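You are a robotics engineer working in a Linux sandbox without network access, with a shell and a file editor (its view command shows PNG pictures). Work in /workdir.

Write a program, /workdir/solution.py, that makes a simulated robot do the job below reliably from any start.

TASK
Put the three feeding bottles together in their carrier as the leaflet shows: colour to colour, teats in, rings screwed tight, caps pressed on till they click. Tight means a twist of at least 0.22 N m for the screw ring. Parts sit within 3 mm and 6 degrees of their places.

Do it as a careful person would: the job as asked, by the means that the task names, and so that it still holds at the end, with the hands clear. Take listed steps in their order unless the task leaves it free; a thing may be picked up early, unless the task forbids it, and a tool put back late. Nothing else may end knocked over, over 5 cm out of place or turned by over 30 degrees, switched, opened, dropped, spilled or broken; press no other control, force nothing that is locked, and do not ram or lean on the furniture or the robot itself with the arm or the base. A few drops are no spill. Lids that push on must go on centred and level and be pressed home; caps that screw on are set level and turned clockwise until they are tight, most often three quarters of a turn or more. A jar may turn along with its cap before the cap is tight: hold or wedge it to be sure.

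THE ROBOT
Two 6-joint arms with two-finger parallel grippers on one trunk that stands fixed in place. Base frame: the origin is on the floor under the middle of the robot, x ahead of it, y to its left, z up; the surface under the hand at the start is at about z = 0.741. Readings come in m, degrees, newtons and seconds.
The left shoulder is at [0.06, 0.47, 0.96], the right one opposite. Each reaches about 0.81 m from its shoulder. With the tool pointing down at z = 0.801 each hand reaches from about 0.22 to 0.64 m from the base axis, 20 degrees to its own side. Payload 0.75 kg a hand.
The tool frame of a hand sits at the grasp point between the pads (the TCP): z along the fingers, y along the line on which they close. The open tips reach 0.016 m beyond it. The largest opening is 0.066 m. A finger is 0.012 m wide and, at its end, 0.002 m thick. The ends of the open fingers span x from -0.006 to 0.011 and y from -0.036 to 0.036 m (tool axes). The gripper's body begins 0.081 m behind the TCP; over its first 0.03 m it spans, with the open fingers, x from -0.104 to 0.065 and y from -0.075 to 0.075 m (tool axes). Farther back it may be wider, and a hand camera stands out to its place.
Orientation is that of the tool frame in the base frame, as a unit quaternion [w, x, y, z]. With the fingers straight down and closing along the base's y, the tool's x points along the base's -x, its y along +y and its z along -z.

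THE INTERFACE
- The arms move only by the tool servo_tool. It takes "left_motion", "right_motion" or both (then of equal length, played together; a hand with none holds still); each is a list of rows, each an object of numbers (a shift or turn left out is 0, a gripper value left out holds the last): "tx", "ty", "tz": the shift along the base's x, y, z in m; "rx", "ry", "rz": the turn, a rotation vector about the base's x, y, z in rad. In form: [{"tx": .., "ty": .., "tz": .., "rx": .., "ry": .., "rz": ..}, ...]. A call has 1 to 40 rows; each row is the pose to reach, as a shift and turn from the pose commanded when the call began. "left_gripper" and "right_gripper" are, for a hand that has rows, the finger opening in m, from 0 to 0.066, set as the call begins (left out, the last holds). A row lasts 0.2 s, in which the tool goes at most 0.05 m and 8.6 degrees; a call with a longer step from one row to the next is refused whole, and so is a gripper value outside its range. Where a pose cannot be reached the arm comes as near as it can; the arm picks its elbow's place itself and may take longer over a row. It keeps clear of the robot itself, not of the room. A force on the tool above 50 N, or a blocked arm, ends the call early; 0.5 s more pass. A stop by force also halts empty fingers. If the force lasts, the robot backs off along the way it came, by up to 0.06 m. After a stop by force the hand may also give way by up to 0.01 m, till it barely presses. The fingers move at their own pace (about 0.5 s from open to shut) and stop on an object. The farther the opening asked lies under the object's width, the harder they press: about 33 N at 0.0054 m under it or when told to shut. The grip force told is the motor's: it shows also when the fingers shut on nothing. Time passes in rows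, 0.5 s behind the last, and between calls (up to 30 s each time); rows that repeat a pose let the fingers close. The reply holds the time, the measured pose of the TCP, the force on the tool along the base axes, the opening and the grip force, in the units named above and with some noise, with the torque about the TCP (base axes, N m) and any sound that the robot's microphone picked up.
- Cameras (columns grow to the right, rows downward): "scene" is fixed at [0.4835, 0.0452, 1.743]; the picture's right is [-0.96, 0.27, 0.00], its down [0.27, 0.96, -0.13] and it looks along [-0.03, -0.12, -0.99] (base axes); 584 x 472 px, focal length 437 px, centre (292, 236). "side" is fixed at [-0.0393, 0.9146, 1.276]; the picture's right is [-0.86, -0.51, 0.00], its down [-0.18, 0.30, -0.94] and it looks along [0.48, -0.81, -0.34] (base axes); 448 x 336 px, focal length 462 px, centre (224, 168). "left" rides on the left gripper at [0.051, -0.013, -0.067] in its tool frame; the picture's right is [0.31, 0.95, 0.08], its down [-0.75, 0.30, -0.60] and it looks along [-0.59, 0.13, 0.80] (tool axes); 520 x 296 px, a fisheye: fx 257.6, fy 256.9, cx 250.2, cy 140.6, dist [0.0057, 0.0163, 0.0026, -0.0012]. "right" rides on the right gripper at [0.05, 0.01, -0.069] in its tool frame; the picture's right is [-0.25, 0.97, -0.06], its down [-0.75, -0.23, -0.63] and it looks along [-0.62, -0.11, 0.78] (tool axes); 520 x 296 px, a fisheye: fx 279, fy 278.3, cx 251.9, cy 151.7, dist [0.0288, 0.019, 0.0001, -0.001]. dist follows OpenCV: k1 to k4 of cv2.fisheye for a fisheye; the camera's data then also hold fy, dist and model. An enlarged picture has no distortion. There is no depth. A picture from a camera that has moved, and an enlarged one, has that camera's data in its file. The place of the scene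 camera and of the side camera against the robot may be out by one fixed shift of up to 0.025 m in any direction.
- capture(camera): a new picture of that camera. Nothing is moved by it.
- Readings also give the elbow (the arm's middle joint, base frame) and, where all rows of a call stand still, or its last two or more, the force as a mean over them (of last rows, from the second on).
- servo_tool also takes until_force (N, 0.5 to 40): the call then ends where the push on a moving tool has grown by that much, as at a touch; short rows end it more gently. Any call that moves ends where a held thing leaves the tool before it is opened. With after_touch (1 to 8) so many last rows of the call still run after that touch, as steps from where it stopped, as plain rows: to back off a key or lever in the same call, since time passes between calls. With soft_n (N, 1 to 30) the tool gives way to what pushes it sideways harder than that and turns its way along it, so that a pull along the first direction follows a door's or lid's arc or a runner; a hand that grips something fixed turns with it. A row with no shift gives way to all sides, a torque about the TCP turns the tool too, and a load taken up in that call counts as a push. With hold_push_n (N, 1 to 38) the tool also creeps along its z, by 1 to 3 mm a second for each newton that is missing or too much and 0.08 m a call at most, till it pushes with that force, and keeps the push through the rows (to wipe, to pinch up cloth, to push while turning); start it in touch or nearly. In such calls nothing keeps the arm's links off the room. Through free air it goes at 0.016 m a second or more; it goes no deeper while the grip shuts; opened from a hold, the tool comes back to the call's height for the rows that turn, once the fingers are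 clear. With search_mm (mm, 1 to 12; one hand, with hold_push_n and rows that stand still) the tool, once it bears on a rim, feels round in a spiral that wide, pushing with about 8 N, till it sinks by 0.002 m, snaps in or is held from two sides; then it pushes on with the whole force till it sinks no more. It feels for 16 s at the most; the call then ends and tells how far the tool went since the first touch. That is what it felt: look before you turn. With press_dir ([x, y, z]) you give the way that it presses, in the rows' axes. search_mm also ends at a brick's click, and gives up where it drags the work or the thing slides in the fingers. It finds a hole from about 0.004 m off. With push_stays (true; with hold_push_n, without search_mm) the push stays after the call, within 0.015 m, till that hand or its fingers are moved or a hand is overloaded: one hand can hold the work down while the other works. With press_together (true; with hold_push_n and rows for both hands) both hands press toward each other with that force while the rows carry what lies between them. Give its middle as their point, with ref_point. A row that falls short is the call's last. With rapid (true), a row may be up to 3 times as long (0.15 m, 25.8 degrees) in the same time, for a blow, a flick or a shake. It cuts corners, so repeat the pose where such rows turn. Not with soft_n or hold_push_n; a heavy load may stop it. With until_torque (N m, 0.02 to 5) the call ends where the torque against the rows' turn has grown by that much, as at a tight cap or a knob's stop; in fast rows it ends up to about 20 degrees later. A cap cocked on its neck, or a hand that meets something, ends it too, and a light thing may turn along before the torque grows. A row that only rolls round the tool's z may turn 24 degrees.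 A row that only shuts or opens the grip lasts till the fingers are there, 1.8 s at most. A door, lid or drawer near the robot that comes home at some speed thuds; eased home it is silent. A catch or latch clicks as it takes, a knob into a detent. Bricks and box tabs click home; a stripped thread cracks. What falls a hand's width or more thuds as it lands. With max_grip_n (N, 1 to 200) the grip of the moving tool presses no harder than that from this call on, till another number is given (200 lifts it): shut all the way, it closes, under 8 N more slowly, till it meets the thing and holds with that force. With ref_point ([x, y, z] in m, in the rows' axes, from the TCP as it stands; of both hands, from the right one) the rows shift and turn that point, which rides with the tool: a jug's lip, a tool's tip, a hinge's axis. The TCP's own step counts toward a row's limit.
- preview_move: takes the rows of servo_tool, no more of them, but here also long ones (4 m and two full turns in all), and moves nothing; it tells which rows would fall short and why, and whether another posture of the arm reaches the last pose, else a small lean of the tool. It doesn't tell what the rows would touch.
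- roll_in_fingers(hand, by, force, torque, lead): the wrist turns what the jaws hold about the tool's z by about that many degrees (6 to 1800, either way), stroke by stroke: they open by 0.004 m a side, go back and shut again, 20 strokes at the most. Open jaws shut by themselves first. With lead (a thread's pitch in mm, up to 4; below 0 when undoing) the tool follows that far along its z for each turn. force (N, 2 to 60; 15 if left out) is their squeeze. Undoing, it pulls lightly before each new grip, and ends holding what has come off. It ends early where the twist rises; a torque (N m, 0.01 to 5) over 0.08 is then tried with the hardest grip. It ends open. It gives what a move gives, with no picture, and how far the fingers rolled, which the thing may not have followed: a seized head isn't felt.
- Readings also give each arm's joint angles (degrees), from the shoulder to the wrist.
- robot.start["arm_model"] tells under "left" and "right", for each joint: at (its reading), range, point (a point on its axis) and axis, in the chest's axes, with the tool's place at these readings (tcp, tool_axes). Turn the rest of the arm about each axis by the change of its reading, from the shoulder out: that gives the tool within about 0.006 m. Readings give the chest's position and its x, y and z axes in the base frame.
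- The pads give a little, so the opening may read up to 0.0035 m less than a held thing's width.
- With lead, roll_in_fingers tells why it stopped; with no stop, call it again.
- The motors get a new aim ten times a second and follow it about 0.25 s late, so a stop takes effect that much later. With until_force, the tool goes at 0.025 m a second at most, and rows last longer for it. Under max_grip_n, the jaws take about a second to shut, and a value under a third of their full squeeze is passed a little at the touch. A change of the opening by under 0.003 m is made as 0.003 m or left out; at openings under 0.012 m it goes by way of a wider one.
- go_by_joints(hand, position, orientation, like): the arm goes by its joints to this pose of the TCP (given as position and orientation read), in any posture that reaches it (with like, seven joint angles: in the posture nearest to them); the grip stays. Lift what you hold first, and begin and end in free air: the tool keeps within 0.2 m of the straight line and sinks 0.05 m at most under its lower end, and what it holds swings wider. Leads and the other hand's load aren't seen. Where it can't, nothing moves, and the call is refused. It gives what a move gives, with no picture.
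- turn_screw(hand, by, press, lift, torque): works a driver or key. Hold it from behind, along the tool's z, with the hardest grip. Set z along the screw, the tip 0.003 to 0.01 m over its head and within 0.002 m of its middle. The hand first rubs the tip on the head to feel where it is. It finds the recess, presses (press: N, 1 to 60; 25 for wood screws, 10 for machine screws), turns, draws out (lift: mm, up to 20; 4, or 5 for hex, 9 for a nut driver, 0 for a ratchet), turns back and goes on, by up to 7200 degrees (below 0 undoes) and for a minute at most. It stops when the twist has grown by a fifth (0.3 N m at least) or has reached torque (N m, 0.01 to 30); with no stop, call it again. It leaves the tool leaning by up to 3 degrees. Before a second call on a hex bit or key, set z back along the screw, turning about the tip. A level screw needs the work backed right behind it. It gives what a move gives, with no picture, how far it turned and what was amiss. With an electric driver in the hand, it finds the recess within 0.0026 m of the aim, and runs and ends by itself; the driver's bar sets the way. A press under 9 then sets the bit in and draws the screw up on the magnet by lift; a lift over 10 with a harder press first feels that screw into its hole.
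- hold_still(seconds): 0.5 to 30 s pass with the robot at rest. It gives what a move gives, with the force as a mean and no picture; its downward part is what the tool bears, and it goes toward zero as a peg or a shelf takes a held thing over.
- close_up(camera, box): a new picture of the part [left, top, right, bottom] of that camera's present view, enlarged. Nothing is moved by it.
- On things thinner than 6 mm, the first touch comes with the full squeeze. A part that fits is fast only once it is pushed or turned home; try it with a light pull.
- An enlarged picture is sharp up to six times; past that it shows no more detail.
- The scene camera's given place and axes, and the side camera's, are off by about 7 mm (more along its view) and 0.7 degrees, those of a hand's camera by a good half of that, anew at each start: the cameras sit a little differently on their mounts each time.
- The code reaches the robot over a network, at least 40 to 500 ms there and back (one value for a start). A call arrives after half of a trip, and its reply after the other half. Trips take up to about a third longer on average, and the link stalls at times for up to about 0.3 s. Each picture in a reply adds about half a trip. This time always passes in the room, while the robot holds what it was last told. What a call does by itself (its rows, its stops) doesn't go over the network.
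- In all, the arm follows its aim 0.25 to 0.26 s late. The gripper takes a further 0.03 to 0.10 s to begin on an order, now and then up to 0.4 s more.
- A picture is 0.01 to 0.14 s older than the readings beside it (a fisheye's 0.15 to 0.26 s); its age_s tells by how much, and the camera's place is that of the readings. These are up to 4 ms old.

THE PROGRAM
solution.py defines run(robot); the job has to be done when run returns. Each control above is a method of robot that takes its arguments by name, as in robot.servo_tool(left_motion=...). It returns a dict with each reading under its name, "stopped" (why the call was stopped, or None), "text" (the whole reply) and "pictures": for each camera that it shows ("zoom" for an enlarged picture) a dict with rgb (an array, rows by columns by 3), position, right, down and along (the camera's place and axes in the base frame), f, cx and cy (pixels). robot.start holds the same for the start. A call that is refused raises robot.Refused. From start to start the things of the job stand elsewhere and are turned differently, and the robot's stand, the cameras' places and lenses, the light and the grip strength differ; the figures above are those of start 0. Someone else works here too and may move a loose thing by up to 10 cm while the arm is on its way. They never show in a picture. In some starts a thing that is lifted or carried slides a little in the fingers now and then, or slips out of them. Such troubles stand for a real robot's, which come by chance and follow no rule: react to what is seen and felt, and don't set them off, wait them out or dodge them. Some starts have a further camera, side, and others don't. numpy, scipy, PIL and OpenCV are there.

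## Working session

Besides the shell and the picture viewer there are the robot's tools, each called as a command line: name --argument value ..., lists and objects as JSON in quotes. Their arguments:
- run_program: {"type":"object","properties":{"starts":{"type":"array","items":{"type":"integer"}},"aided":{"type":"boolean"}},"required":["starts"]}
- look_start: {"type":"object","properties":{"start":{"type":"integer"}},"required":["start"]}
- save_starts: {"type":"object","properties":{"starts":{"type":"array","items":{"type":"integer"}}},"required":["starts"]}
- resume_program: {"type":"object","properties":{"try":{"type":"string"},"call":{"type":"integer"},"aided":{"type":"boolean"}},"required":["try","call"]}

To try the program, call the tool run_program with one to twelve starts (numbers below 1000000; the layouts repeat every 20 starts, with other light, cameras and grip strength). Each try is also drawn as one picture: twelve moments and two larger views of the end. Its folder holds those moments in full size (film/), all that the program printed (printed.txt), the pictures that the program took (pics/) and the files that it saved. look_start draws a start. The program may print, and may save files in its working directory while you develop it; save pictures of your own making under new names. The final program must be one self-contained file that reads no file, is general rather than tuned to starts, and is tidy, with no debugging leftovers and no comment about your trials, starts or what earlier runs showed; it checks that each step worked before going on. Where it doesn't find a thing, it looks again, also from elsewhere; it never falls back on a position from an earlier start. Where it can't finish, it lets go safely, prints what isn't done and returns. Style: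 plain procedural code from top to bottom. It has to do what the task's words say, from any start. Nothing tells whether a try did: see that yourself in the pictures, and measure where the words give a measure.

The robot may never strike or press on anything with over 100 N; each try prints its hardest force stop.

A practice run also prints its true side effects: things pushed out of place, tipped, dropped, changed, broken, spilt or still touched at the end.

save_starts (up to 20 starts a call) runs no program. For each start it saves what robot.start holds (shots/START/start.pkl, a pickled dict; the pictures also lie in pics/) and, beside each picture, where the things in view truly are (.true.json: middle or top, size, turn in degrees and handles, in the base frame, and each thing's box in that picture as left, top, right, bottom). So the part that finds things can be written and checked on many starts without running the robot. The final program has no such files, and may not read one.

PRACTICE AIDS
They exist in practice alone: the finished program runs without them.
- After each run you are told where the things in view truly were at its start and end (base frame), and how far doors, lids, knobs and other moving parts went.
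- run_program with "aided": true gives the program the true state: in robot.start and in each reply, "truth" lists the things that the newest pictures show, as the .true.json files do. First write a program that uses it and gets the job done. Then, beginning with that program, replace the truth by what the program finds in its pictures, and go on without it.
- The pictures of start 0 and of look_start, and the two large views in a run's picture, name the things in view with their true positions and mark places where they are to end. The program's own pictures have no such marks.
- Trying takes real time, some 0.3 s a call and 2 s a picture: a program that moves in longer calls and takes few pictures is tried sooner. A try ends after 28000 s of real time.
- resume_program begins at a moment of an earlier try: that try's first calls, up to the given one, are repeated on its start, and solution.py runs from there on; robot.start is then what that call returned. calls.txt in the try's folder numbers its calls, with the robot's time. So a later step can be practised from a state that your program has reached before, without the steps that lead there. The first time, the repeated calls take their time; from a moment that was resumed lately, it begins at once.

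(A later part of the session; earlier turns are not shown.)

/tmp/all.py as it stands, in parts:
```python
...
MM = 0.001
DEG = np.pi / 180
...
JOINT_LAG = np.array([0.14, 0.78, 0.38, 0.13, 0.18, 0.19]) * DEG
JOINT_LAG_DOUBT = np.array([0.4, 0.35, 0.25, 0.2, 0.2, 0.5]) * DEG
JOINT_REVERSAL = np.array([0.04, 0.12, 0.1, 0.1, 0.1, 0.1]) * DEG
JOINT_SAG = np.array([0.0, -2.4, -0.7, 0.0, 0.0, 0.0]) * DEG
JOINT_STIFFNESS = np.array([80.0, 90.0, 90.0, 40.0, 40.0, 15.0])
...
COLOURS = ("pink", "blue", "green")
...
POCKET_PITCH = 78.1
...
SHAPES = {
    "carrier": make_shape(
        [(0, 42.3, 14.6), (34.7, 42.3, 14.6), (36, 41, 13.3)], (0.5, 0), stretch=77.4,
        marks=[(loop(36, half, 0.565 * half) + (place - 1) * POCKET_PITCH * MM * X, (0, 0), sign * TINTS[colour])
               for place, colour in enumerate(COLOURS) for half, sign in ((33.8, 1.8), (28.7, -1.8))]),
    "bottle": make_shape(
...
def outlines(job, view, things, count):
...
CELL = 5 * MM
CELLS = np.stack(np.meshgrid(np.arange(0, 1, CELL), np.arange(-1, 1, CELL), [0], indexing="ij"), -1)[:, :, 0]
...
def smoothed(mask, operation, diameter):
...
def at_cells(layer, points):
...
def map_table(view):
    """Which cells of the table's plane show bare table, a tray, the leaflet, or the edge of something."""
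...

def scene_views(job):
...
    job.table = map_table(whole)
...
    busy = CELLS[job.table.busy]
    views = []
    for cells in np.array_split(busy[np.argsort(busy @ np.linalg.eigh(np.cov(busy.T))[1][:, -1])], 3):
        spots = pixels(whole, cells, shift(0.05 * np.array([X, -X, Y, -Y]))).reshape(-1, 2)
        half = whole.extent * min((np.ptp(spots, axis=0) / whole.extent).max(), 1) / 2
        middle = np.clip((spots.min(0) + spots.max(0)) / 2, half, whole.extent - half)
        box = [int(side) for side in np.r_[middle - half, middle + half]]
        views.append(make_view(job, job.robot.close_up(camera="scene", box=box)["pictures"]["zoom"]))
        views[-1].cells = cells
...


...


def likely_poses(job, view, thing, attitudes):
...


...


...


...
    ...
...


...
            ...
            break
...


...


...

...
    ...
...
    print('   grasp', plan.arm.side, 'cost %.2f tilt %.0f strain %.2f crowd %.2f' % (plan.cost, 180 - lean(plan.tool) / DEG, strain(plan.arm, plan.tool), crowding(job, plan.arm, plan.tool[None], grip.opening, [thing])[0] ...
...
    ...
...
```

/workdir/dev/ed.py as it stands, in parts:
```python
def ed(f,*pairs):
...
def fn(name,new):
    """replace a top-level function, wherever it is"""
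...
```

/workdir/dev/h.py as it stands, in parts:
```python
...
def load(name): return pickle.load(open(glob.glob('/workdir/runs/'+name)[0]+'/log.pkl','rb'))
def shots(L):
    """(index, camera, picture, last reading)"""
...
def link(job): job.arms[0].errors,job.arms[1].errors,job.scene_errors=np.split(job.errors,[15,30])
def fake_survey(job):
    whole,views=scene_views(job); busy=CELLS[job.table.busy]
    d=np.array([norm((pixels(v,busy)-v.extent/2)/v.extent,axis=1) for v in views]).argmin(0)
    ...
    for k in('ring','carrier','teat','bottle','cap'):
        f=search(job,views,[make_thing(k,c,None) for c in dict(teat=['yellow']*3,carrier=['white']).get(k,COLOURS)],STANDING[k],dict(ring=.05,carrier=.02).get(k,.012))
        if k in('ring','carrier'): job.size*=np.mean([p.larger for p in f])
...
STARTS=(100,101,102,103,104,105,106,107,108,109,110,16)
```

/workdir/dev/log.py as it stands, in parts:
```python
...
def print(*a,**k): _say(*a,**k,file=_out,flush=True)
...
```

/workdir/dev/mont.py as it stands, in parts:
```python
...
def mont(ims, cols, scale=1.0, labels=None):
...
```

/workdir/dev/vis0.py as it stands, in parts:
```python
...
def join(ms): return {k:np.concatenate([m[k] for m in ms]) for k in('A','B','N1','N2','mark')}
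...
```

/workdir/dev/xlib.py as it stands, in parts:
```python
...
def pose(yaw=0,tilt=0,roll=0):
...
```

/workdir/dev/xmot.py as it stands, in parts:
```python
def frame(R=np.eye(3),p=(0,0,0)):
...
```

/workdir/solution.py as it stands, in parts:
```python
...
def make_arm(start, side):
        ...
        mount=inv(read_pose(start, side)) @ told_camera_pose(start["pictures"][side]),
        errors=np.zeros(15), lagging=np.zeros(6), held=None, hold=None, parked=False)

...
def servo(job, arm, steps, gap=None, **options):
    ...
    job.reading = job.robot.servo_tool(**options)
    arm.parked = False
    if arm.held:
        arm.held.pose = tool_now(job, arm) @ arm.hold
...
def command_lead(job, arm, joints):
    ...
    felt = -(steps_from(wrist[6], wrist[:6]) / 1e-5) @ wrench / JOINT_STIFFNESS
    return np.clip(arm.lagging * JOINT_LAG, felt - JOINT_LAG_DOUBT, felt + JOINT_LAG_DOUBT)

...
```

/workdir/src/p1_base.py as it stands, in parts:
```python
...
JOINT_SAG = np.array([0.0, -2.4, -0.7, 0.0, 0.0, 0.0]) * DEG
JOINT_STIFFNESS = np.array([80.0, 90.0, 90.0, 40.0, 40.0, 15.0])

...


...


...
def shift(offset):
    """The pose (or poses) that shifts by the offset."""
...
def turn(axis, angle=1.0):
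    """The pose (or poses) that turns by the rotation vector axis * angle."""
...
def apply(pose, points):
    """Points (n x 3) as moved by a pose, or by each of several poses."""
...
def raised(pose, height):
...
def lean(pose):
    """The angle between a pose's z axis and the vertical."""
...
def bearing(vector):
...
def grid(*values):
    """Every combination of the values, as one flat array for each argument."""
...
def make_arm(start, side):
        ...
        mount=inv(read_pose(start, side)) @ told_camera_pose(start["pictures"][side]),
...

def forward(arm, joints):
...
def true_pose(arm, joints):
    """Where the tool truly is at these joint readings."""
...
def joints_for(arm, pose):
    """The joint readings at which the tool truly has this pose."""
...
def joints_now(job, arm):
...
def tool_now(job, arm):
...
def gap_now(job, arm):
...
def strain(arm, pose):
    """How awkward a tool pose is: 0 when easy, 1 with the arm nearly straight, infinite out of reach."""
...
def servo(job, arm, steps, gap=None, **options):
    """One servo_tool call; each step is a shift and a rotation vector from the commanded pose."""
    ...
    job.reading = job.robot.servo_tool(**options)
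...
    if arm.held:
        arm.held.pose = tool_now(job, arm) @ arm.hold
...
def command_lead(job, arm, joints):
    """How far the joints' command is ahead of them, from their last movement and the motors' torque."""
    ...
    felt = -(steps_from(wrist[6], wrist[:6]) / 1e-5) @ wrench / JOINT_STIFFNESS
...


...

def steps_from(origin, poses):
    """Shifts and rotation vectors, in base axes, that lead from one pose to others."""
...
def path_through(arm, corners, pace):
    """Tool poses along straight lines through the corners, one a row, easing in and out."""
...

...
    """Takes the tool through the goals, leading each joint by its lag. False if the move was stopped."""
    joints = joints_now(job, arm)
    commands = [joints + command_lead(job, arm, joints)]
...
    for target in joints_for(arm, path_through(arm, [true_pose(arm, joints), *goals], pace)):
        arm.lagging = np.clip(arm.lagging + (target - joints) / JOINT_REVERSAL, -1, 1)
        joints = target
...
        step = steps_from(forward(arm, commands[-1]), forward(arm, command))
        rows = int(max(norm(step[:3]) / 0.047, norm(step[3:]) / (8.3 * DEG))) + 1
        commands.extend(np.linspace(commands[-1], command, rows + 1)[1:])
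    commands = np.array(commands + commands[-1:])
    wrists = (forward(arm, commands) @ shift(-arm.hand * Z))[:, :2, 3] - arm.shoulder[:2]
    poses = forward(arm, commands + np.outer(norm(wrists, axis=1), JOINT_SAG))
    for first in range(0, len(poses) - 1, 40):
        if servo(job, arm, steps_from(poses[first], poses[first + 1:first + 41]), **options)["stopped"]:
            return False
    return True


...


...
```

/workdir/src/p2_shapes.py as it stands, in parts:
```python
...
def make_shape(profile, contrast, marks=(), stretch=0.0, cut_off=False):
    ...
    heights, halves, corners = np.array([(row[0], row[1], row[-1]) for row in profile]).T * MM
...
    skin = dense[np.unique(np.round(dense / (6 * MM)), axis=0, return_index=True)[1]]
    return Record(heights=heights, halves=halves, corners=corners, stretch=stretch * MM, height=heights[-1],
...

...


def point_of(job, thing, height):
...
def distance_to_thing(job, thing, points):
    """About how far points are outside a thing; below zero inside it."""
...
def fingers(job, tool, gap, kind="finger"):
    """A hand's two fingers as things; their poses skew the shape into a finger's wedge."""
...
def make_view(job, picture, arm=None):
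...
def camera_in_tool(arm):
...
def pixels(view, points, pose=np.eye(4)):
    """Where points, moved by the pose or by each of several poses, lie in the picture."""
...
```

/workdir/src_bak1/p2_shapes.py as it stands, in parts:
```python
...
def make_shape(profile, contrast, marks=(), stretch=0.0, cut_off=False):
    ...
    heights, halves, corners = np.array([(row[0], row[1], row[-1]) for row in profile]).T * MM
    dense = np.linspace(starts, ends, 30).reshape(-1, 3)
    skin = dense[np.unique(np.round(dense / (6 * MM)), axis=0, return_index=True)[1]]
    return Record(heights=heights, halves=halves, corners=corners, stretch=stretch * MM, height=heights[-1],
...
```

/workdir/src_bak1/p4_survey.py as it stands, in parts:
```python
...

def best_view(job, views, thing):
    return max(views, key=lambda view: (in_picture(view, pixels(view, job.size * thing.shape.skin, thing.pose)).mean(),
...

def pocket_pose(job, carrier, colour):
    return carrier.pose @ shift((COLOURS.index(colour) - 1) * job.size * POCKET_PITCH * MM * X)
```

View /workdir/v/a.png

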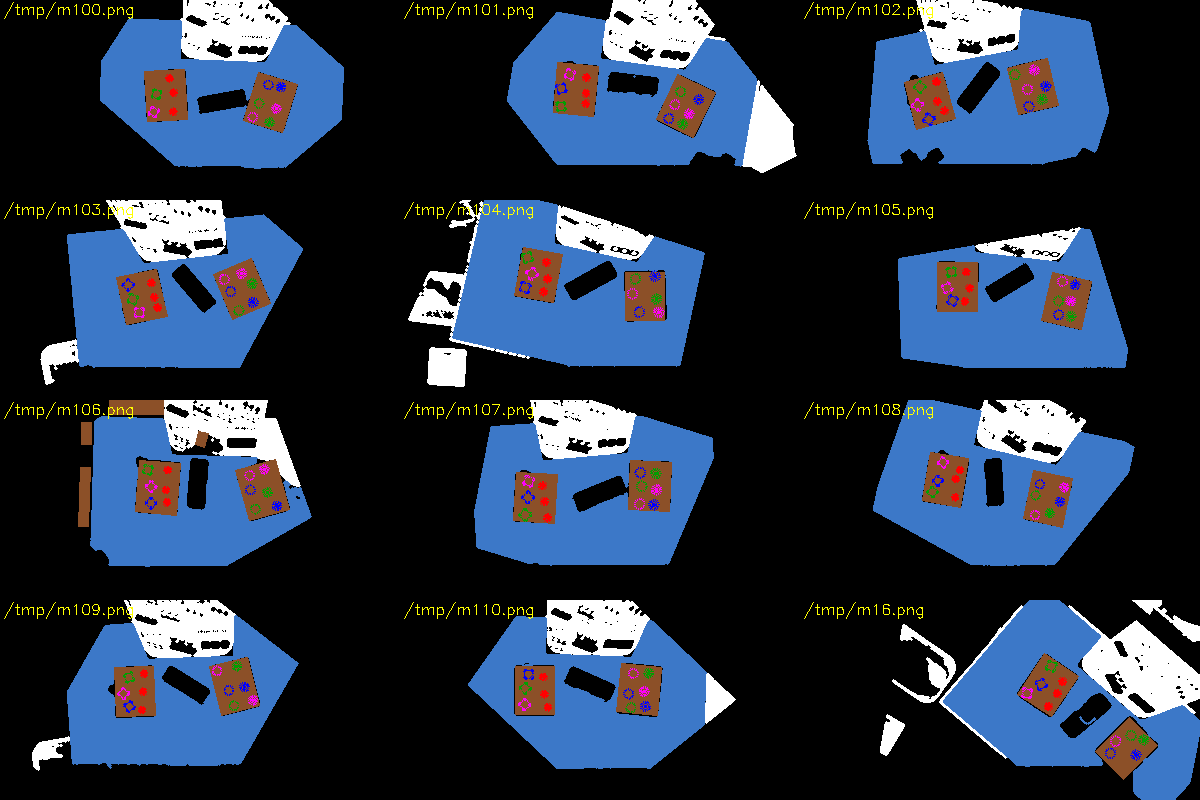

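```bash
cd /workdir; ls src; cp -r src src_bak1
python3 - <<'E'
import sys; sys.path.insert(0,'dev')
from ed import *
ed('p1','''JOINT_STIFFNESS = np.array([80.0, 90.0, 90.0, 40.0, 40.0, 15.0])
''','''JOINT_STIFFNESS = np.array([80.0, 90.0, 90.0, 40.0, 40.0, 15.0])

# Where the fingertips bear on a thing, in the tool's frame.
PAD = np.array([3, 0, 13]) * MM


class Setback(Exception):
    """A step didn't work; its text tells what was seen or felt."""
''',
'errors=np.zeros(15), lagging=np.zeros(6), held=None, hold=None, parked=False)',
'errors=None, mounted=False, lagging=np.zeros(6), pushing=np.zeros(6), held=None, hold=None)',
'''    arm.parked = False
''','''    job.sounds += job.reading.get("heard") or ""
''',
'return np.clip(arm.lagging * JOINT_LAG, felt - JOINT_LAG_DOUBT, felt + JOINT_LAG_DOUBT)',
'''return np.clip(arm.lagging * JOINT_LAG + arm.pushing, felt - JOINT_LAG_DOUBT, felt + JOINT_LAG_DOUBT)


def push_lead(arm, joints, push):
    """How far the joints' command has to be ahead of them for the fingertips to push straight down so hard."""
    heights = (forward(arm, joints + 1e-5 * np.eye(7, 6)) @ shift(PAD))[:, 2, 3]
    return push * (heights[6] - heights[:6]) / 1e-5 / JOINT_STIFFNESS''')
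fn('move','''
def move(job, arm, goals, pace=0.04, push=0.0, **options):
    """Takes the tool through the goals, leading each joint by its lag. False if the move was stopped."""
    joints = joints_now(job, arm)
    commands = [joints + command_lead(job, arm, joints)]
    arm.pushing = push_lead(arm, joints, push)
    for target in joints_for(arm, path_through(arm, [true_pose(arm, joints), *goals], pace)):
        arm.lagging = np.clip(arm.lagging + (target - joints) / JOINT_REVERSAL, -1, 1)
        joints = target
        command = target + arm.lagging * JOINT_LAG + arm.pushing
        step = steps_from(forward(arm, commands[-1]), forward(arm, command))
        rows = int(max(norm(step[:3]) / 0.047, norm(step[3:]) / (8.3 * DEG))) + 1
        commands.extend(np.linspace(commands[-1], command, rows + 1)[1:])
    commands = np.array(commands + commands[-1:])
    wrists = (forward(arm, commands) @ shift(-arm.hand * Z))[:, :2, 3] - arm.shoulder[:2]
    poses = forward(arm, commands + np.outer(norm(wrists, axis=1), JOINT_SAG))
    for first in range(0, len(poses) - 1, 40):
        if servo(job, arm, steps_from(poses[first], poses[first + 1:first + 41]), **options)["stopped"]:
            return False
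    return True


def go(job, arm, goals, pace=0.04, **options):
    """A move that has to run to its end."""
    if not move(job, arm, goals, pace, **options):
        raise Setback(f"the {arm.side} arm was stopped: {job.reading['stopped']}")


def set_gap(job, arm, gap, force=200):
    servo(job, arm, np.zeros((1, 6)), gap, max_grip_n=force)
''')
ed('p2','''    dense = np.linspace(starts, ends, 30).reshape(-1, 3)
''','''    dense = np.vstack([*np.linspace(starts, ends, 30), *(mark[0] for mark in marks)])
''')
fn('make_thing','''
def make_thing(kind, colour, pose, pocket=None):
    """A part belongs in or over the pocket of some colour, and is aboard once it has been let go there."""
    return Record(identity=object(), kind=kind, colour=colour, shape=SHAPES[kind], pose=pose,
                  pocket=pocket, aboard=False, done=False)
''')
fn('best_view','')
fn('pocket_pose','')
fn('scene_views','''
def scene_views(job):
    """Maps the table, and gives three enlarged views that share among them its busy cells
    and the surroundings of things that have gone missing."""
    job.overview = whole = make_view(job, job.robot.capture(camera="scene")["pictures"]["scene"])
    job.table = map_table(whole)
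    for thing in missing(job):
        if thing.pose is not None and not at_cells(job.table.trays, thing.pose[:3, 3]):
            job.table.busy |= norm(CELLS - thing.pose[:3, 3] * [1, 1, 0], axis=-1) < 0.12
    busy = CELLS[job.table.busy]
    views = []
    for cells in np.array_split(busy[np.argsort(busy @ np.linalg.eigh(np.cov(busy.T))[1][:, -1])], 3):
        spots = pixels(whole, cells, shift(0.05 * np.array([X, -X, Y, -Y]))).reshape(-1, 2)
        half = whole.extent * min((np.ptp(spots, axis=0) / whole.extent).max(), 1) / 2
        middle = np.clip((spots.min(0) + spots.max(0)) / 2, half, whole.extent - half)
        box = [int(side) for side in np.r_[middle - half, middle + half]]
        views.append(make_view(job, job.robot.close_up(camera="scene", box=box)["pictures"]["zoom"]))
        views[-1].cells = cells
    return views


def missing(job, kind=None):
    return [thing for thing in [job.carrier, *job.parts] if thing not in job.things and kind in (None, thing.kind)]
''')
E
cat > src/p6_plan.py <<'E'


# ---------------------------------------------------------------- room to move

HAND_BOXES = np.array([[[-104, -75, -112], [66, 75, -81]], [[-135, -75, -260], [66, 75, -112]]]) * MM
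CAMERA_RADIUS = 17 * MM
TRAY_RIM = 11 * MM
LEAFLET_SLOPE = 1.45
ELBOW_ROOM = 20 * MM


def leaflet_points(job):
    """Points of the leaflet, which slopes up and away from its foot."""
    cells, eye, origin = CELLS[::3, ::3][job.table.leaflet[::3, ::3]], job.overview.pose[:3, 3], job.carrier.home[:3, 3]
    if len(cells) < 20:
        return np.zeros((0, 3))
    distances = norm(cells - origin, axis=1)
    foot = cells[distances < distances.min() + 0.03].mean(0)
    away = (foot - origin) / norm(foot - origin)
    behind = (cells - origin) @ away - distances.min() + 0.01
    along = LEAFLET_SLOPE * behind / (eye[2] - LEAFLET_SLOPE * (eye - cells) @ away)
    points = cells + along[:, None] * (eye - cells)
    return points[(behind > 0) & (norm(points - foot, axis=1) < 0.42)]


def furniture_points(job):
    rims = CELLS[job.table.trays & ~smoothed(job.table.trays, cv2.MORPH_ERODE, 2 * CELL)]
    return np.vstack([rims + (TRAY_RIM - 2 * MM) * Z, leaflet_points(job)])


def skin_points(job, things):
    return np.vstack([np.zeros((0, 3)), *(apply(thing.pose, job.size * thing.shape.skin) for thing in things)])


def crowding(job, arm, tools, gap, touching=None):
    """For each tool pose, how badly the hand and what it holds lack room: 0 with room enough, 1 in touch.
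    The fingers and what they hold may touch the things named, and then also the table."""
    others = [thing for thing in job.things if thing is not arm.held and thing not in (touching or [])]
    points = np.vstack([job.furniture, skin_points(job, others)])
    middle = tools[:, :3, 3].mean(0)
    near = norm(points - middle, axis=1) < norm(tools[:, :3, 3] - middle, axis=1).max() + 0.24
    points = apply(inv(tools), np.vstack([points[near], middle - Z])).astype(np.float32)
    everything = np.concatenate([points, apply(inv(tools), skin_points(job, touching or []))], 1)
    camera = camera_in_tool(arm)[:3, 3]
    rooms = [norm(everything - camera, axis=-1).min(1) - CAMERA_RADIUS,
             apply(tools, camera[None])[:, 0, 2] - CAMERA_RADIUS]
    for low, high in HAND_BOXES:
        rooms += [np.maximum(low - everything, everything - high).max(-1).min(1),
                  apply(tools, np.array(list(product(*zip(low, high)))))[..., 2].min(1)]
    carried = [make_thing(arm.held.kind, "white", arm.hold)] if arm.held else []
    for thing in fingers(job, np.eye(4), gap) + carried:
        rooms.append(distance_to_thing(job, thing, points).min(1))
        lowest = apply(tools, skin_points(job, [thing]))[..., 2].min(1)
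        rooms.append(lowest if touching is None else lowest + ELBOW_ROOM)
    return (np.maximum(1 - np.array(rooms) / ELBOW_ROOM, 0) ** 3).sum(0)


def within_reach(arm, pose):
    """The pose, drawn in toward the shoulder as far as it takes to reach it."""
    inward = -turn(Z, bearing(pose[:3, 3] - arm.shoulder))[:3, 0]
    poses = shift(np.outer(np.arange(0, 0.3, 4 * MM), inward)) @ pose
    return poses[np.argmax(strain(arm, poses) < 0.9)]


def best_of(job, arm, tools, costs, gap, touching=None, count=60):
    """The most promising tool poses, best first, with their costs raised by their strain and their lack of room."""
    rolls = joints_for(arm, tools)[:, 5]
    costs = costs + strain(arm, tools) + 0.03 * abs(rolls - joints_now(job, arm)[5]) + (abs(rolls) > 160 * DEG)
    chosen = np.argsort(costs)[:count]
    costs = costs[chosen] + 4 * crowding(job, arm, tools[chosen], gap, touching)
    return tools[chosen[np.argsort(costs)]], np.sort(costs)


def travel(job, arm, goal, gap=None):
    """Takes the hand to the goal, over whatever stands in the way."""
    ends = tool_now(job, arm), goal
    best = Record(cost=np.inf)
    for height in np.arange(min(end[2, 3] for end in ends), 0.34, 0.03):
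        route = [within_reach(arm, raised(end, height - end[2, 3])) for end in ends if height > end[2, 3]] + [goal]
        path = path_through(arm, [ends[0], *route], 0.02)
        lengths = norm(np.diff(np.vstack([ends[0][:3, 3], path[:, :3, 3]]), axis=0), axis=1) + 3 * MM
        lack = lengths @ crowding(job, arm, path, max(gap or 0, gap_now(job, arm)))
        if 20 * lack + lengths.sum() < best.cost:
            best = Record(cost=20 * lack + lengths.sum(), route=route, lack=lack)
        if lengths.sum() >= best.cost:
            break
    if best.lack > 0.004: print('      travel lack %.3f' % best.lack)  #D
    go(job, arm, best.route, 0.03 if arm.held else 0.04, gap=gap)


def viewpoint(job, arm, anchor, thing, gap):
    """A pose a little back from the anchor, with room enough, from which the hand's camera sees most of a thing."""
    offsets = np.column_stack(grid([-0.03, 0, 0.025, 0.05, 0.08], [0, -0.04, 0.04], [-0.03, -0.055, -0.085]))
    tools, costs = best_of(job, arm, anchor @ shift(offsets), 4 * norm(offsets * [1.5, 1.5, 1], axis=1), gap)
    lens = Record(**vars(arm.last_view))
    lens.gap = gap
    held = arm.held and arm.held.pose
    for index, tool in enumerate(tools[:20]):
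        lens.pose = tool @ camera_in_tool(arm)
        if arm.held:
            arm.held.pose = tool @ arm.hold
        costs[index] -= 2 * sum(min(line.share, 0.85) for line in outlines(job, lens, [thing], 30))
    if arm.held:
        arm.held.pose = held
    return tools[costs.argmin()]


# ---------------------------------------------------------------- where to grip and where to work

POCKET_FLOOR = 8 * MM
SEAT_HEIGHTS = {"teat": 90.3 * MM, "ring": 93.5 * MM, "cap": 102 * MM}
TIGHT_RING = 87 * MM
ALL_ROUND = turn(Z, np.arange(0, 360, 15) * DEG)
QUARTERS = ALL_ROUND[::6]
TILTS = np.array([0, 8, 16, 23, 29, 35, 42, 52, 62, -16, -29, -45, -60]) * DEG
CARRIER_WALLS = QUARTERS @ shift(np.outer([39, 35.5, 39, 35.5], X) * MM + 21 * MM * Z)
GRIPS = {
    "carrier": Record(sites=np.vstack([CARRIER_WALLS, CARRIER_WALLS @ QUARTERS[2]]), spins=QUARTERS[::2],
                      opening=0.045, force=200, least=0.006, most=0.030),
    "bottle": Record(sites=raised(ALL_ROUND, 90 * MM), spins=QUARTERS, opening=0.060, force=200, least=0.028, most=0.045),
    "teat": Record(sites=raised(ALL_ROUND, 33 * MM), spins=ALL_ROUND, opening=0.035, force=12, least=0.003, most=0.016),
    "ring": Record(sites=raised(ALL_ROUND, 8 * MM), spins=ALL_ROUND, opening=0.066, force=200, least=0.040, most=0.056),
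    "cap": Record(sites=raised(ALL_ROUND, 12 * MM), spins=ALL_ROUND, opening=0.066, force=15, least=0.036, most=0.055),
}


def part_of(job, kind, pocket):
    return next(part for part in job.parts if (part.kind, part.pocket) == (kind, pocket))


def scaled(job, poses):
    return shift((job.size - 1) * poses[..., :3, 3]) @ poses


def seat_of(job, part):
    """The pose in which a part is to be let go."""
    if part.kind == "bottle":
        place = (COLOURS.index(part.pocket) - 1) * POCKET_PITCH * MM * X + POCKET_FLOOR * Z
        return job.carrier.pose @ shift(job.size * place)
    return part_of(job, "bottle", part.pocket).pose @ shift(job.size * SEAT_HEIGHTS[part.kind] * Z)


def gripping(sites, tilts):
    """The tool poses that grip at sites, closing along their y, tilted about it from straight down their z."""
    return sites @ turn(Y, np.pi - tilts) @ shift(-PAD)


def reach_cost(arm, points, tilts):
    """How awkward it is for an arm to get to points with the best of these outward tilts."""
    sites = shift(points) @ turn(Z, bearing(points - arm.shoulder))
    return np.min([strain(arm, gripping(sites, tilt)) + tilt ** 2 for tilt in tilts], axis=0)


def nearest_arm(job, thing):
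    return min(job.arms, key=lambda arm: norm((thing.pose[:3, 3] - arm.shoulder)[:2]))


def plan_grasp(job, thing, target, arms):
    """The arm and the tool pose that take a thing most easily and can also set it down at the target."""
    grip = GRIPS[thing.kind]
    sites, tilts = grid(range(len(grip.sites)), TILTS)
    holds = gripping(scaled(job, grip.sites)[sites], tilts)
    plans = []
    for arm in arms:
        later = strain(arm, raised(target, 0.04) @ grip.spins[:, None] @ holds).min(0)
        lifted = strain(arm, raised(thing.pose, 0.06) @ holds)
        costs = tilts ** 2 + np.minimum(later, 9) + np.minimum(lifted, 2) / 2
        tools, costs = best_of(job, arm, thing.pose @ holds, costs, grip.opening, [thing, *stack_under(job, thing)])
        plans.append(Record(arm=arm, tool=tools[0], cost=costs[0]))
    plan = min(plans, key=lambda plan: plan.cost)
    print('   grasp', plan.arm.side, 'cost %.2f tilt %.0f strain %.2f crowd %.2f' % (plan.cost, 180 - lean(plan.tool) / DEG, strain(plan.arm, plan.tool), crowding(job, plan.arm, plan.tool[None], grip.opening, [thing])[0]), (joints_for(plan.arm, plan.tool) / DEG).round())  #D
    if plan.cost > 9:
        raise Setback(f"no hand can get at the {thing.colour} {thing.kind}")
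    return plan.arm, plan.tool


def stack_under(job, part):
    """The other parts that are aboard in the same pocket."""
    return [other for other in job.things if other.aboard and other.pocket == part.pocket and other is not part]


def work_cost(job, poses):
    """For each pose of the carrier, how awkward the work that is left would be there."""
    tops = apply(poses, job.size * (np.outer([-1, 0, 1], POCKET_PITCH * MM * X) + 0.16 * Z))
    bringers = [arm for arm in job.arms if any(nearest_arm(job, part) is arm for part in job.parts if not part.aboard)]
    costs = [reach_cost(arm, tops, TILTS[:4]) for arm in bringers]
    costs.append(np.min([reach_cost(arm, tops, [0]) for arm in job.arms if arm.mounted], axis=0))
    return np.max(costs, axis=(0, 2))


def work_spot(job):
    """The pose of the carrier, on bare table, in which the work is easiest."""
    carrier = job.carrier
    under = distance_to_thing(job, carrier, CELLS + 0.01 * Z) < 0.02
    free = smoothed((job.table.bare | under) & ~job.table.trays, cv2.MORPH_ERODE, 0.04)
    places = CELLS[::3, ::3][free[::3, ::3]]
    places = places[norm(places - carrier.home[:3, 3], axis=1) < 0.42]
    poses = (shift(places)[:, None] @ ALL_ROUND[:12]).reshape(-1, 4, 4)
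    poses = poses[at_cells(free, apply(poses, job.size * carrier.shape.skin[::6])).all(1)]
    if not len(poses):
        raise Setback("there is no bare spot for the carrier")
    distances = norm(poses[:, :3, 3] - carrier.pose[:3, 3], axis=1)
    turns = 1 - abs(poses[:, :3, 0] @ carrier.pose[:3, 0])
    return poses[np.argmin(work_cost(job, poses) + 0.5 * distances + 0.05 * turns)]
E
cat > dev/t11.py <<'E'
from h import *
def load_job(s):
    L=load('017_start%d'%s); old=pickle.load(open('/tmp/cal%d.pkl'%s,'rb')); job=old; link(job)
    i,_,pic,_=next(shots(L)); job.overview=make_view(job,pic); job.table=map_table(job.overview); job.reading=list(shots(L))[-1][3]
    th=[]
    for k in('carrier','bottle','teat','ring','cap'):
        for n,t in enumerate(t for t in old.things if t.kind==k): th.append(make_thing(k,t.colour,t.pose,COLOURS[n] if k=='teat' else t.colour)); th[-1].home=t.pose
    job.things=th; job.carrier=th[0]; job.parts=th[1:]
    for a in job.arms:
        vs=[v for v in job.views if v.arm is a]; a.mounted=bool(vs); a.last_view=vs[-1] if vs else None; a.pushing=np.zeros(6)
    job.furniture=furniture_points(job); return job
if __name__=='__main__':
  ims=[]
  for s in [int(a) for a in sys.argv[1:]] or STARTS:
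    job=load_job(s); t=time.time(); spot=work_spot(job); print(s,'now %.2f'%work_cost(job,job.carrier.pose[None])[0],'spot',spot[:2,3],round(bearing(spot[:3,0])/DEG),'%.2f'%work_cost(job,spot[None])[0],'%.1fs'%(time.time()-t))
    arms=[a for a in job.arms if a.mounted]
    T=job.table; im=np.zeros(T.bare.shape+(3,),np.uint8); im[T.bare]=(200,120,60); im[T.trays]=(40,80,140)
    plan_grasp(job,job.carrier,spot,arms); job.carrier.pose=spot
    for p in np.vstack([skin_points(job,job.things),job.furniture]):
        if p[0]<.99: im[int(p[0]/CELL+.5),int((p[1]+1)/CELL+.5)]=(0,255-min(255,int(p[2]*800)),255)
    ims.append(im[::-1,::-1][:,40:-10].copy())
    import io,contextlib; out=[]
    for p in job.parts:
        f=io.StringIO()
        with contextlib.redirect_stdout(f):
            try: plan_grasp(job,p,seat_of(job,p),arms)
            except Setback: pass
        w=f.getvalue().split(); out.append('%s%s:%s/%s/%s'%(p.kind[0],w[1][0],w[3][:3],w[5],w[9][1:]))
        p.pose=seat_of(job,p); p.aboard=True
    print('    ',*out,'%.1fs'%(time.time()-t))
  cv2.imwrite('v/a.png',mont(ims,4))
E
python3 dev/t11.py
```

```text
p1_base.py
p2_shapes.py
p3_fit.py
p4_survey.py
p5_calib.py
100 now inf spot [0.26 0.01] 105 0.12 0.1s
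   grasp right cost 0.04 tilt 8 strain 0.00 crowd 0.00 [44. 45. 77. -5. 51. 40.]Traceback (most recent call last):
  File "/workdir/dev/t11.py", line 26, in <module>
    try: plan_grasp(job,p,seat_of(job,p),arms)
                          ~~~~~~~^^^^^^^
  File "/tmp/all.py", line 926, in seat_of
    return part_of(job, "bottle", part.pocket).pose @ shift(job.size * SEAT_HEIGHTS[part.kind] * Z)
           ~~~~~~~^^^^^^^^^^^^^^^^^^^^^^^^^^^^
  File "/tmp/all.py", line 914, in part_of
    return next(part for part in job.parts if (part.kind, part.pocket) == (kind, pocket))
StopIteration
```

```bash
cd /workdir; python3 - <<'E'
import sys; sys.path.insert(0,'dev')
from h import *
for s in STARTS:
    job=pickle.load(open('/tmp/cal%d.pkl'%s,'rb')); print(s,' '.join(t.kind[:3]+':'+t.colour[0] for t in job.things))
E
cat dev/t9.py | head -40; ls -la /tmp/cal100.pkl /tmp/sv100.pkl
```

```text
100 rin:b rin:g rin:p car:w tea:y tea:y tea:y bot:g bot:p cap:g cap:p cap:b
101 rin:g rin:p rin:b car:w tea:y tea:y tea:y bot:g bot:b bot:p cap:b cap:p cap:g
102 rin:b rin:g rin:p car:w tea:y tea:y tea:y bot:g bot:p bot:b cap:g cap:b cap:p
103 rin:p rin:b rin:g car:w tea:y tea:y tea:y bot:g bot:b bot:p cap:b cap:p cap:g
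104 rin:g rin:p rin:b car:w tea:y tea:y tea:y bot:b bot:g bot:p cap:b cap:g cap:p
105 rin:b rin:g rin:p car:w tea:y tea:y tea:y bot:g bot:p bot:b cap:b cap:p cap:g
106 rin:p rin:g rin:b car:w tea:y tea:y tea:y bot:b bot:g bot:p cap:g cap:b cap:p
107 rin:b rin:g rin:p car:w tea:y tea:y tea:y bot:g bot:b bot:p cap:b cap:p cap:g
108 rin:b rin:g rin:p car:w tea:y tea:y tea:y bot:g bot:b bot:p cap:p cap:b cap:g
109 rin:p rin:b rin:g car:w tea:y tea:y tea:y bot:g bot:b bot:p cap:b cap:g cap:p
110 rin:g rin:b rin:p car:w tea:y tea:y tea:y bot:p bot:g bot:b cap:b cap:g cap:p
16 rin:b rin:g rin:p car:w tea:y tea:y tea:y bot:g bot:p bot:b cap:g cap:b
from h import *
# residual-based shape refinement: every number of the profile / marks is a parameter
P0=dict(
 carrier=(lambda a,c,b,s,ro,ri,k,p:make_shape([(0,a,c),(36-b,a,c),(36,a-b,c-b)],(0,0),[(loop(36,h,k/100*h)+(i-1)*p*MM*X,0,0) for i in range(3) for h in(ro,ri)],s),[42.5,15.4,2,77.5,34,29,54,78.1]),
 bottle=(lambda a0,z1,a,c,zs,a2,c2,a3,c3,zn,rn,rm,ri,b0,b1,zt:make_shape([(0,a0,a0*.534),(z1,a,c),(zs,a,c),(76,a2,c2),(81,a3,c3),(zn,rn),(zt,rn)],(0,0),[(loop(zt,rm),0,0),(loop(zt,ri),0,0),(loop(b0,a,c),0,0),(loop(b1,a,c),0,0)]),[23.4,3,26,14,70.6,24.7,15,21.9,19,84,20,20,16.9,30,40,97]),
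 teat=(lambda rs,z0,z1,rf,rd,r2,r3,zn,rn,rb,r4,zt:make_shape([(0,rs),(z0-.1,rs+1),(z0,rf),(z1,rf),(z1+.1,rd),(13,rd),(19,r2),(24,r3),(zn,rn),(34,rn),(37,rb),(40.5,r4),(zt,2.5)],(0,0)),[14.5,7,9,19.8,15.6,14.2,11.1,27.5,5.6,6.2,5,42]),
 ring=(lambda r0,r1,z1,rc,rt,zt,ri,zi:make_shape([(0,r0),(z1,r1),(z1+1,r1-1.2),(z1+1.1,rc),(zt-1,rc),(zt,rt)],(0,0),[(loop(zi,ri),0,0)]),[25.5,25.5,14,22,20.9,21,16.2,21]),
 cap=(lambda r0,r1,r2,r3,r4,z5,zt:make_shape([(0,r0),(19,r1),(24,r2),(30.5,r3),(35,r4),(z5,7),(zt,2)],(0,0)),[24.9,24.7,23.2,20.6,14.7,37.6,38]))
def segs(sh): return np.vstack([sh.starts]+[m[0] for m in sh.marks]),np.vstack([sh.ends]+[np.roll(m[0],-1,0) for m in sh.marks])
jobs=[pickle.load(open('/tmp/cal%d.pkl'%s,'rb')) for s in STARTS[:9]]
for kind,(f,p) in P0.items():
    p=np.array(p,float); A,B=segs(f(*p)); dS=[np.array(segs(f(*(p+.01*e))))-[A,B] for e in np.eye(len(p))]
    for hand in(0,1):
        H=np.eye(len(p))*1.0; g=np.zeros(len(p)); sup=[]
        for job in jobs:
            for t in job.things:
                if t.kind!=kind: continue
                Js=[];R=[];W=[]
                for v in job.views:
                    for l in v.sightings:
                        if l.thing is t and bool(v.arm)==hand:
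                            u=np.clip(dot(l.points[:,None]-A,B-A)/dot(B-A,B-A),0,1); k=norm(A+u[...,None]*(B-A)-l.points[:,None],axis=-1).argmin(1); u=u[np.arange(len(k)),k][:,None]
                            px=pixels(v,job.size*l.points,t.pose)
                            Jp=np.array([dot(pixels(v,job.size*(l.points+d[0][k]*(1-u)+d[1][k]*u),t.pose)-px,l.inward)/.01 for d in dS]).T
                            m,w=edge_misses(job,v,l,3); Js.append(np.c_[Jp,edge_flow(job,v,l,t.pose)[:,[0,1,5]]*[MM,MM,DEG]]); R.append(m); W.append(w); sup.append(l.support)
                if not Js: continue
                Jm,R,W=np.vstack(Js),np.concatenate(R),np.concatenate(W); M=Jm.T*W@Jm; b=Jm.T*W@R; n=len(p); K=M[:n,n:]@inv(M[n:,n:]+np.eye(3))
                H+=M[:n,:n]-K@M[n:,:n]; g+=b[:n]-K@b[n:]
        print(kind,['scene','hand'][hand],'sup %.2f'%np.mean(sup),' '.join('%s=%.1f(%.1f)'%x for x in zip(f.__code__.co_varnames,p+inv(H)@g,np.sqrt(np.diag(inv(H))))))
-rw-r--r-- 1 agent agent 80914476 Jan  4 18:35 /tmp/cal100.pkl
-rw-r--r-- 1 agent agent 29690627 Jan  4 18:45 /tmp/sv100.pkl
```

```bash
cd /workdir; python3 dev/t6.py 100 | tail -4; python3 dev/t11.py
```

```text
<0.96>[6/6 23][5/5 3][6/6 1][10/11 2][8/9 1][4/4 1][10/10 1][6/6 0]<0.90>[6/6 11][5/5 0][8/8 1][8/8 1][7/7 1][7/7 1][9/9 1][7/7 0]
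 100 size 0.9530 true 0.954 layout scale 1.0014 res 0.6 slack [0.21 0.27 0.19 0.23 0.32 0.34] 4.7s
      [ 0.1  0.   0.   0.4 -0.  -0. ] [ 0.   0.1  0.   0.1  0.2 -0. ] []
[0.36 0.17 0.17 0.07 0.12 0.3  4.91 4.14 1.23 0.23 0.23 0.29 0.08 0.08 0.25]
100 now inf spot [0.26 0.01] 105 0.12 0.1s
   grasp right cost 0.04 tilt 8 strain 0.00 crowd 0.00 [44. 45. 77. -5. 51. 40.]
     bl:0.0/8/.00 bl:0.1/16/.00 bl:0.1/23/.00 tl:0.1/23/.00 tl:0.0/0/.00 tl:0.2/29/.00 rr:0.6/8/.13 rr:0.1/16/.01 rr:1.8/0/.46 cr:0.3/16/.05 cr:0.0/0/.00 cr:0.0/0/.00 0.9s
101 now inf spot [ 0.29 -0.01] 60 0.17 0.1s
   grasp right cost 0.12 tilt 16 strain 0.00 crowd 0.00 [ 38.  48.  71. -15.  50.  56.]
     bl:0.0/0/.00 bl:0.1/16/.00 bl:0.4/35/.00 tl:0.1/23/.00 tl:0.2/29/.00 tl:0.6/42/.00 rr:0.2/16/.01 rr:0.0/0/.00 rr:0.8/8/.21 cr:0.0/0/.00 cr:0.0/0/.00 cr:0.2/16/.00 0.8s
102 now inf spot [0.32 0.02] 135 0.19 0.1s
   grasp left cost 0.08 tilt 16 strain 0.00 crowd 0.00 [-36.  46.  75.  -2.  44.   0.]
     bl:0.0/0/.00 bl:0.1/16/.00 bl:0.0/0/.00 tl:0.1/23/.00 tl:0.0/8/.00 tl:0.0/0/.00 rr:0.7/16/.16 rr:3.6/35/.63 rr:0.1/16/.00 cr:0.1/16/.00 cr:0.1/16/.00 cr:0.4/35/.00 0.8s
103 now inf spot [ 0.3  -0.02] 45 0.13 0.1s
   grasp left cost 0.28 tilt 29 strain 0.01 crowd 0.00 [-40.  52.  69.  -9.  31.  15.]
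     bl:0.0/8/.00 bl:0.0/8/.00 bl:0.1/16/.00 tl:0.1/16/.00 tl:0.0/16/.00 tl:0.0/16/.00 rr:1.8/23/.30 rr:0.1/16/.00 rr:0.6/16/.12 cr:0.0/0/.00 cr:0.2/23/.00 cr:0.2/16/.00 0.8s
104 now inf spot [0.29 0.02] 120 0.17 0.1s
   grasp left cost 0.78 tilt 23 strain 0.38 crowd 0.00 [-34.  60.  49. -14.  53.  36.]
     bl:0.0/0/.00 bl:0.6/29/.00 bl:0.1/23/.00 tl:0.4/35/.00 tl:0.0/0/.00 tl:0.1/16/.00 rr:0.4/23/.03 rr:0.1/16/.00 rr:0.0/8/.00 cr:0.5/23/.05 cr:0.6/16/.11 cr:1.4/8/.34 0.8s
105 now inf spot [0.3  0.02] 135 0.14 0.1s
   grasp right cost 0.32 tilt 29 strain 0.03 crowd 0.00 [40. 54. 66. -8. 34. 14.]
     bl:0.2/29/.00 bl:0.1/16/.00 bl:0.0/0/.00 tl:0.1/16/.00 tl:0.1/16/.00 tl:0.4/35/.00 rr:1.3/16/.31 rr:0.1/16/.00 rr:2.0/0/.45 cr:0.0/8/.00 cr:0.0/8/.00 cr:0.1/16/.00 0.8s
106 now inf spot [ 0.3  -0.02] 45 0.14 0.1s
   grasp left cost 1.24 tilt 29 strain 0.60 crowd 0.00 [-53.  65.  42.  30.  52. 123.]
     bl:0.0/8/.00 bl:0.2/29/.00 bl:0.1/16/.00 tl:0.4/35/.00 tl:0.0/16/.00 tl:0.0/8/.00 rr:0.2/23/.01 rr:0.4/16/.08 rr:0.0/8/.00 cr:0.1/16/.00 cr:0.0/8/.01 cr:0.2/29/.00 0.8s
107 now inf spot [0.3  0.02] 120 0.21 0.2s
   grasp left cost 0.35 tilt 29 strain 0.01 crowd 0.00 [ -39.   51.   69.  -22.   40. -139.]
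     bl:0.0/0/.00 bl:0.0/0/.00 bl:0.1/23/.00 tl:0.2/23/.00 tl:0.0/8/.00 tl:0.0/0/.00 rr:0.8/29/.11 rr:0.2/23/.01 rr:1.1/16/.26 cr:0.1/16/.02 cr:0.0/8/.00 cr:0.2/23/.00 0.8s
108 now inf spot [ 0.3  -0.02] 45 0.10 0.1s
   grasp left cost 1.28 tilt 42 strain 0.45 crowd 0.01 [-27.  66.  46. -47.  54.  84.]
     bl:0.0/8/.00 bl:0.0/16/.00 bl:0.4/35/.00 tl:0.1/23/.00 tl:0.3/29/.00 tl:0.0/8/.00 rr:0.8/16/.18 rr:0.1/16/.01 rr:0.7/0/.17 cr:0.4/16/.09 cr:0.1/0/.01 cr:0.1/16/.00 0.8s
109 now inf spot [0.24 0.01] 90 0.12 0.1s
   grasp left cost 0.24 tilt 23 strain 0.04 crowd 0.00 [-40.  52.  65.   5.  43.  -9.]
     bl:0.0/16/.00 bl:0.0/0/.00 bl:0.1/16/.00 tl:0.1/23/.00 tl:0.0/0/.00 tl:0.0/0/.00 rr:5.2/42/.07 rr:0.2/16/.02 rr:0.4/16/.08 cr:0.1/8/.01 cr:0.5/35/.00 cr:2.1/8/.52 0.8s
110 now inf spot [ 0.29 -0.02] 45 0.12 0.1s
   grasp left cost 0.30 tilt 29 strain 0.02 crowd 0.00 [-44.  53.  68.  21.  31. -33.]
     bl:0.1/16/.00 bl:0.0/8/.00 bl:0.1/16/.00 tl:0.1/16/.00 tl:0.1/16/.00 tl:0.0/8/.00 rr:1.0/16/.22 rr:0.1/16/.00 rr:0.9/29/.09 cr:0.0/0/.00 cr:0.3/29/.00 cr:0.0/8/.00 0.8s
16 now 0.00 spot [ 0.42 -0.41] 120 0.00 0.0s
   grasp right cost 0.02 tilt 0 strain 0.00 crowd 0.00 [ 11.  28. 110.   1.  43. -30.]
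     br:0.3/35/.00 br:0.1/16/.00 br:0.1/16/.00 tr:0.0/8/.00 tr:0.0/0/.00 tr:0.0/0/.00 rr:0.0/0/.00 rr:0.0/0/.00 rr:0.0/0/.00 cr:0.0/0/.01 cr:0.0/0/.00 0.4s
```

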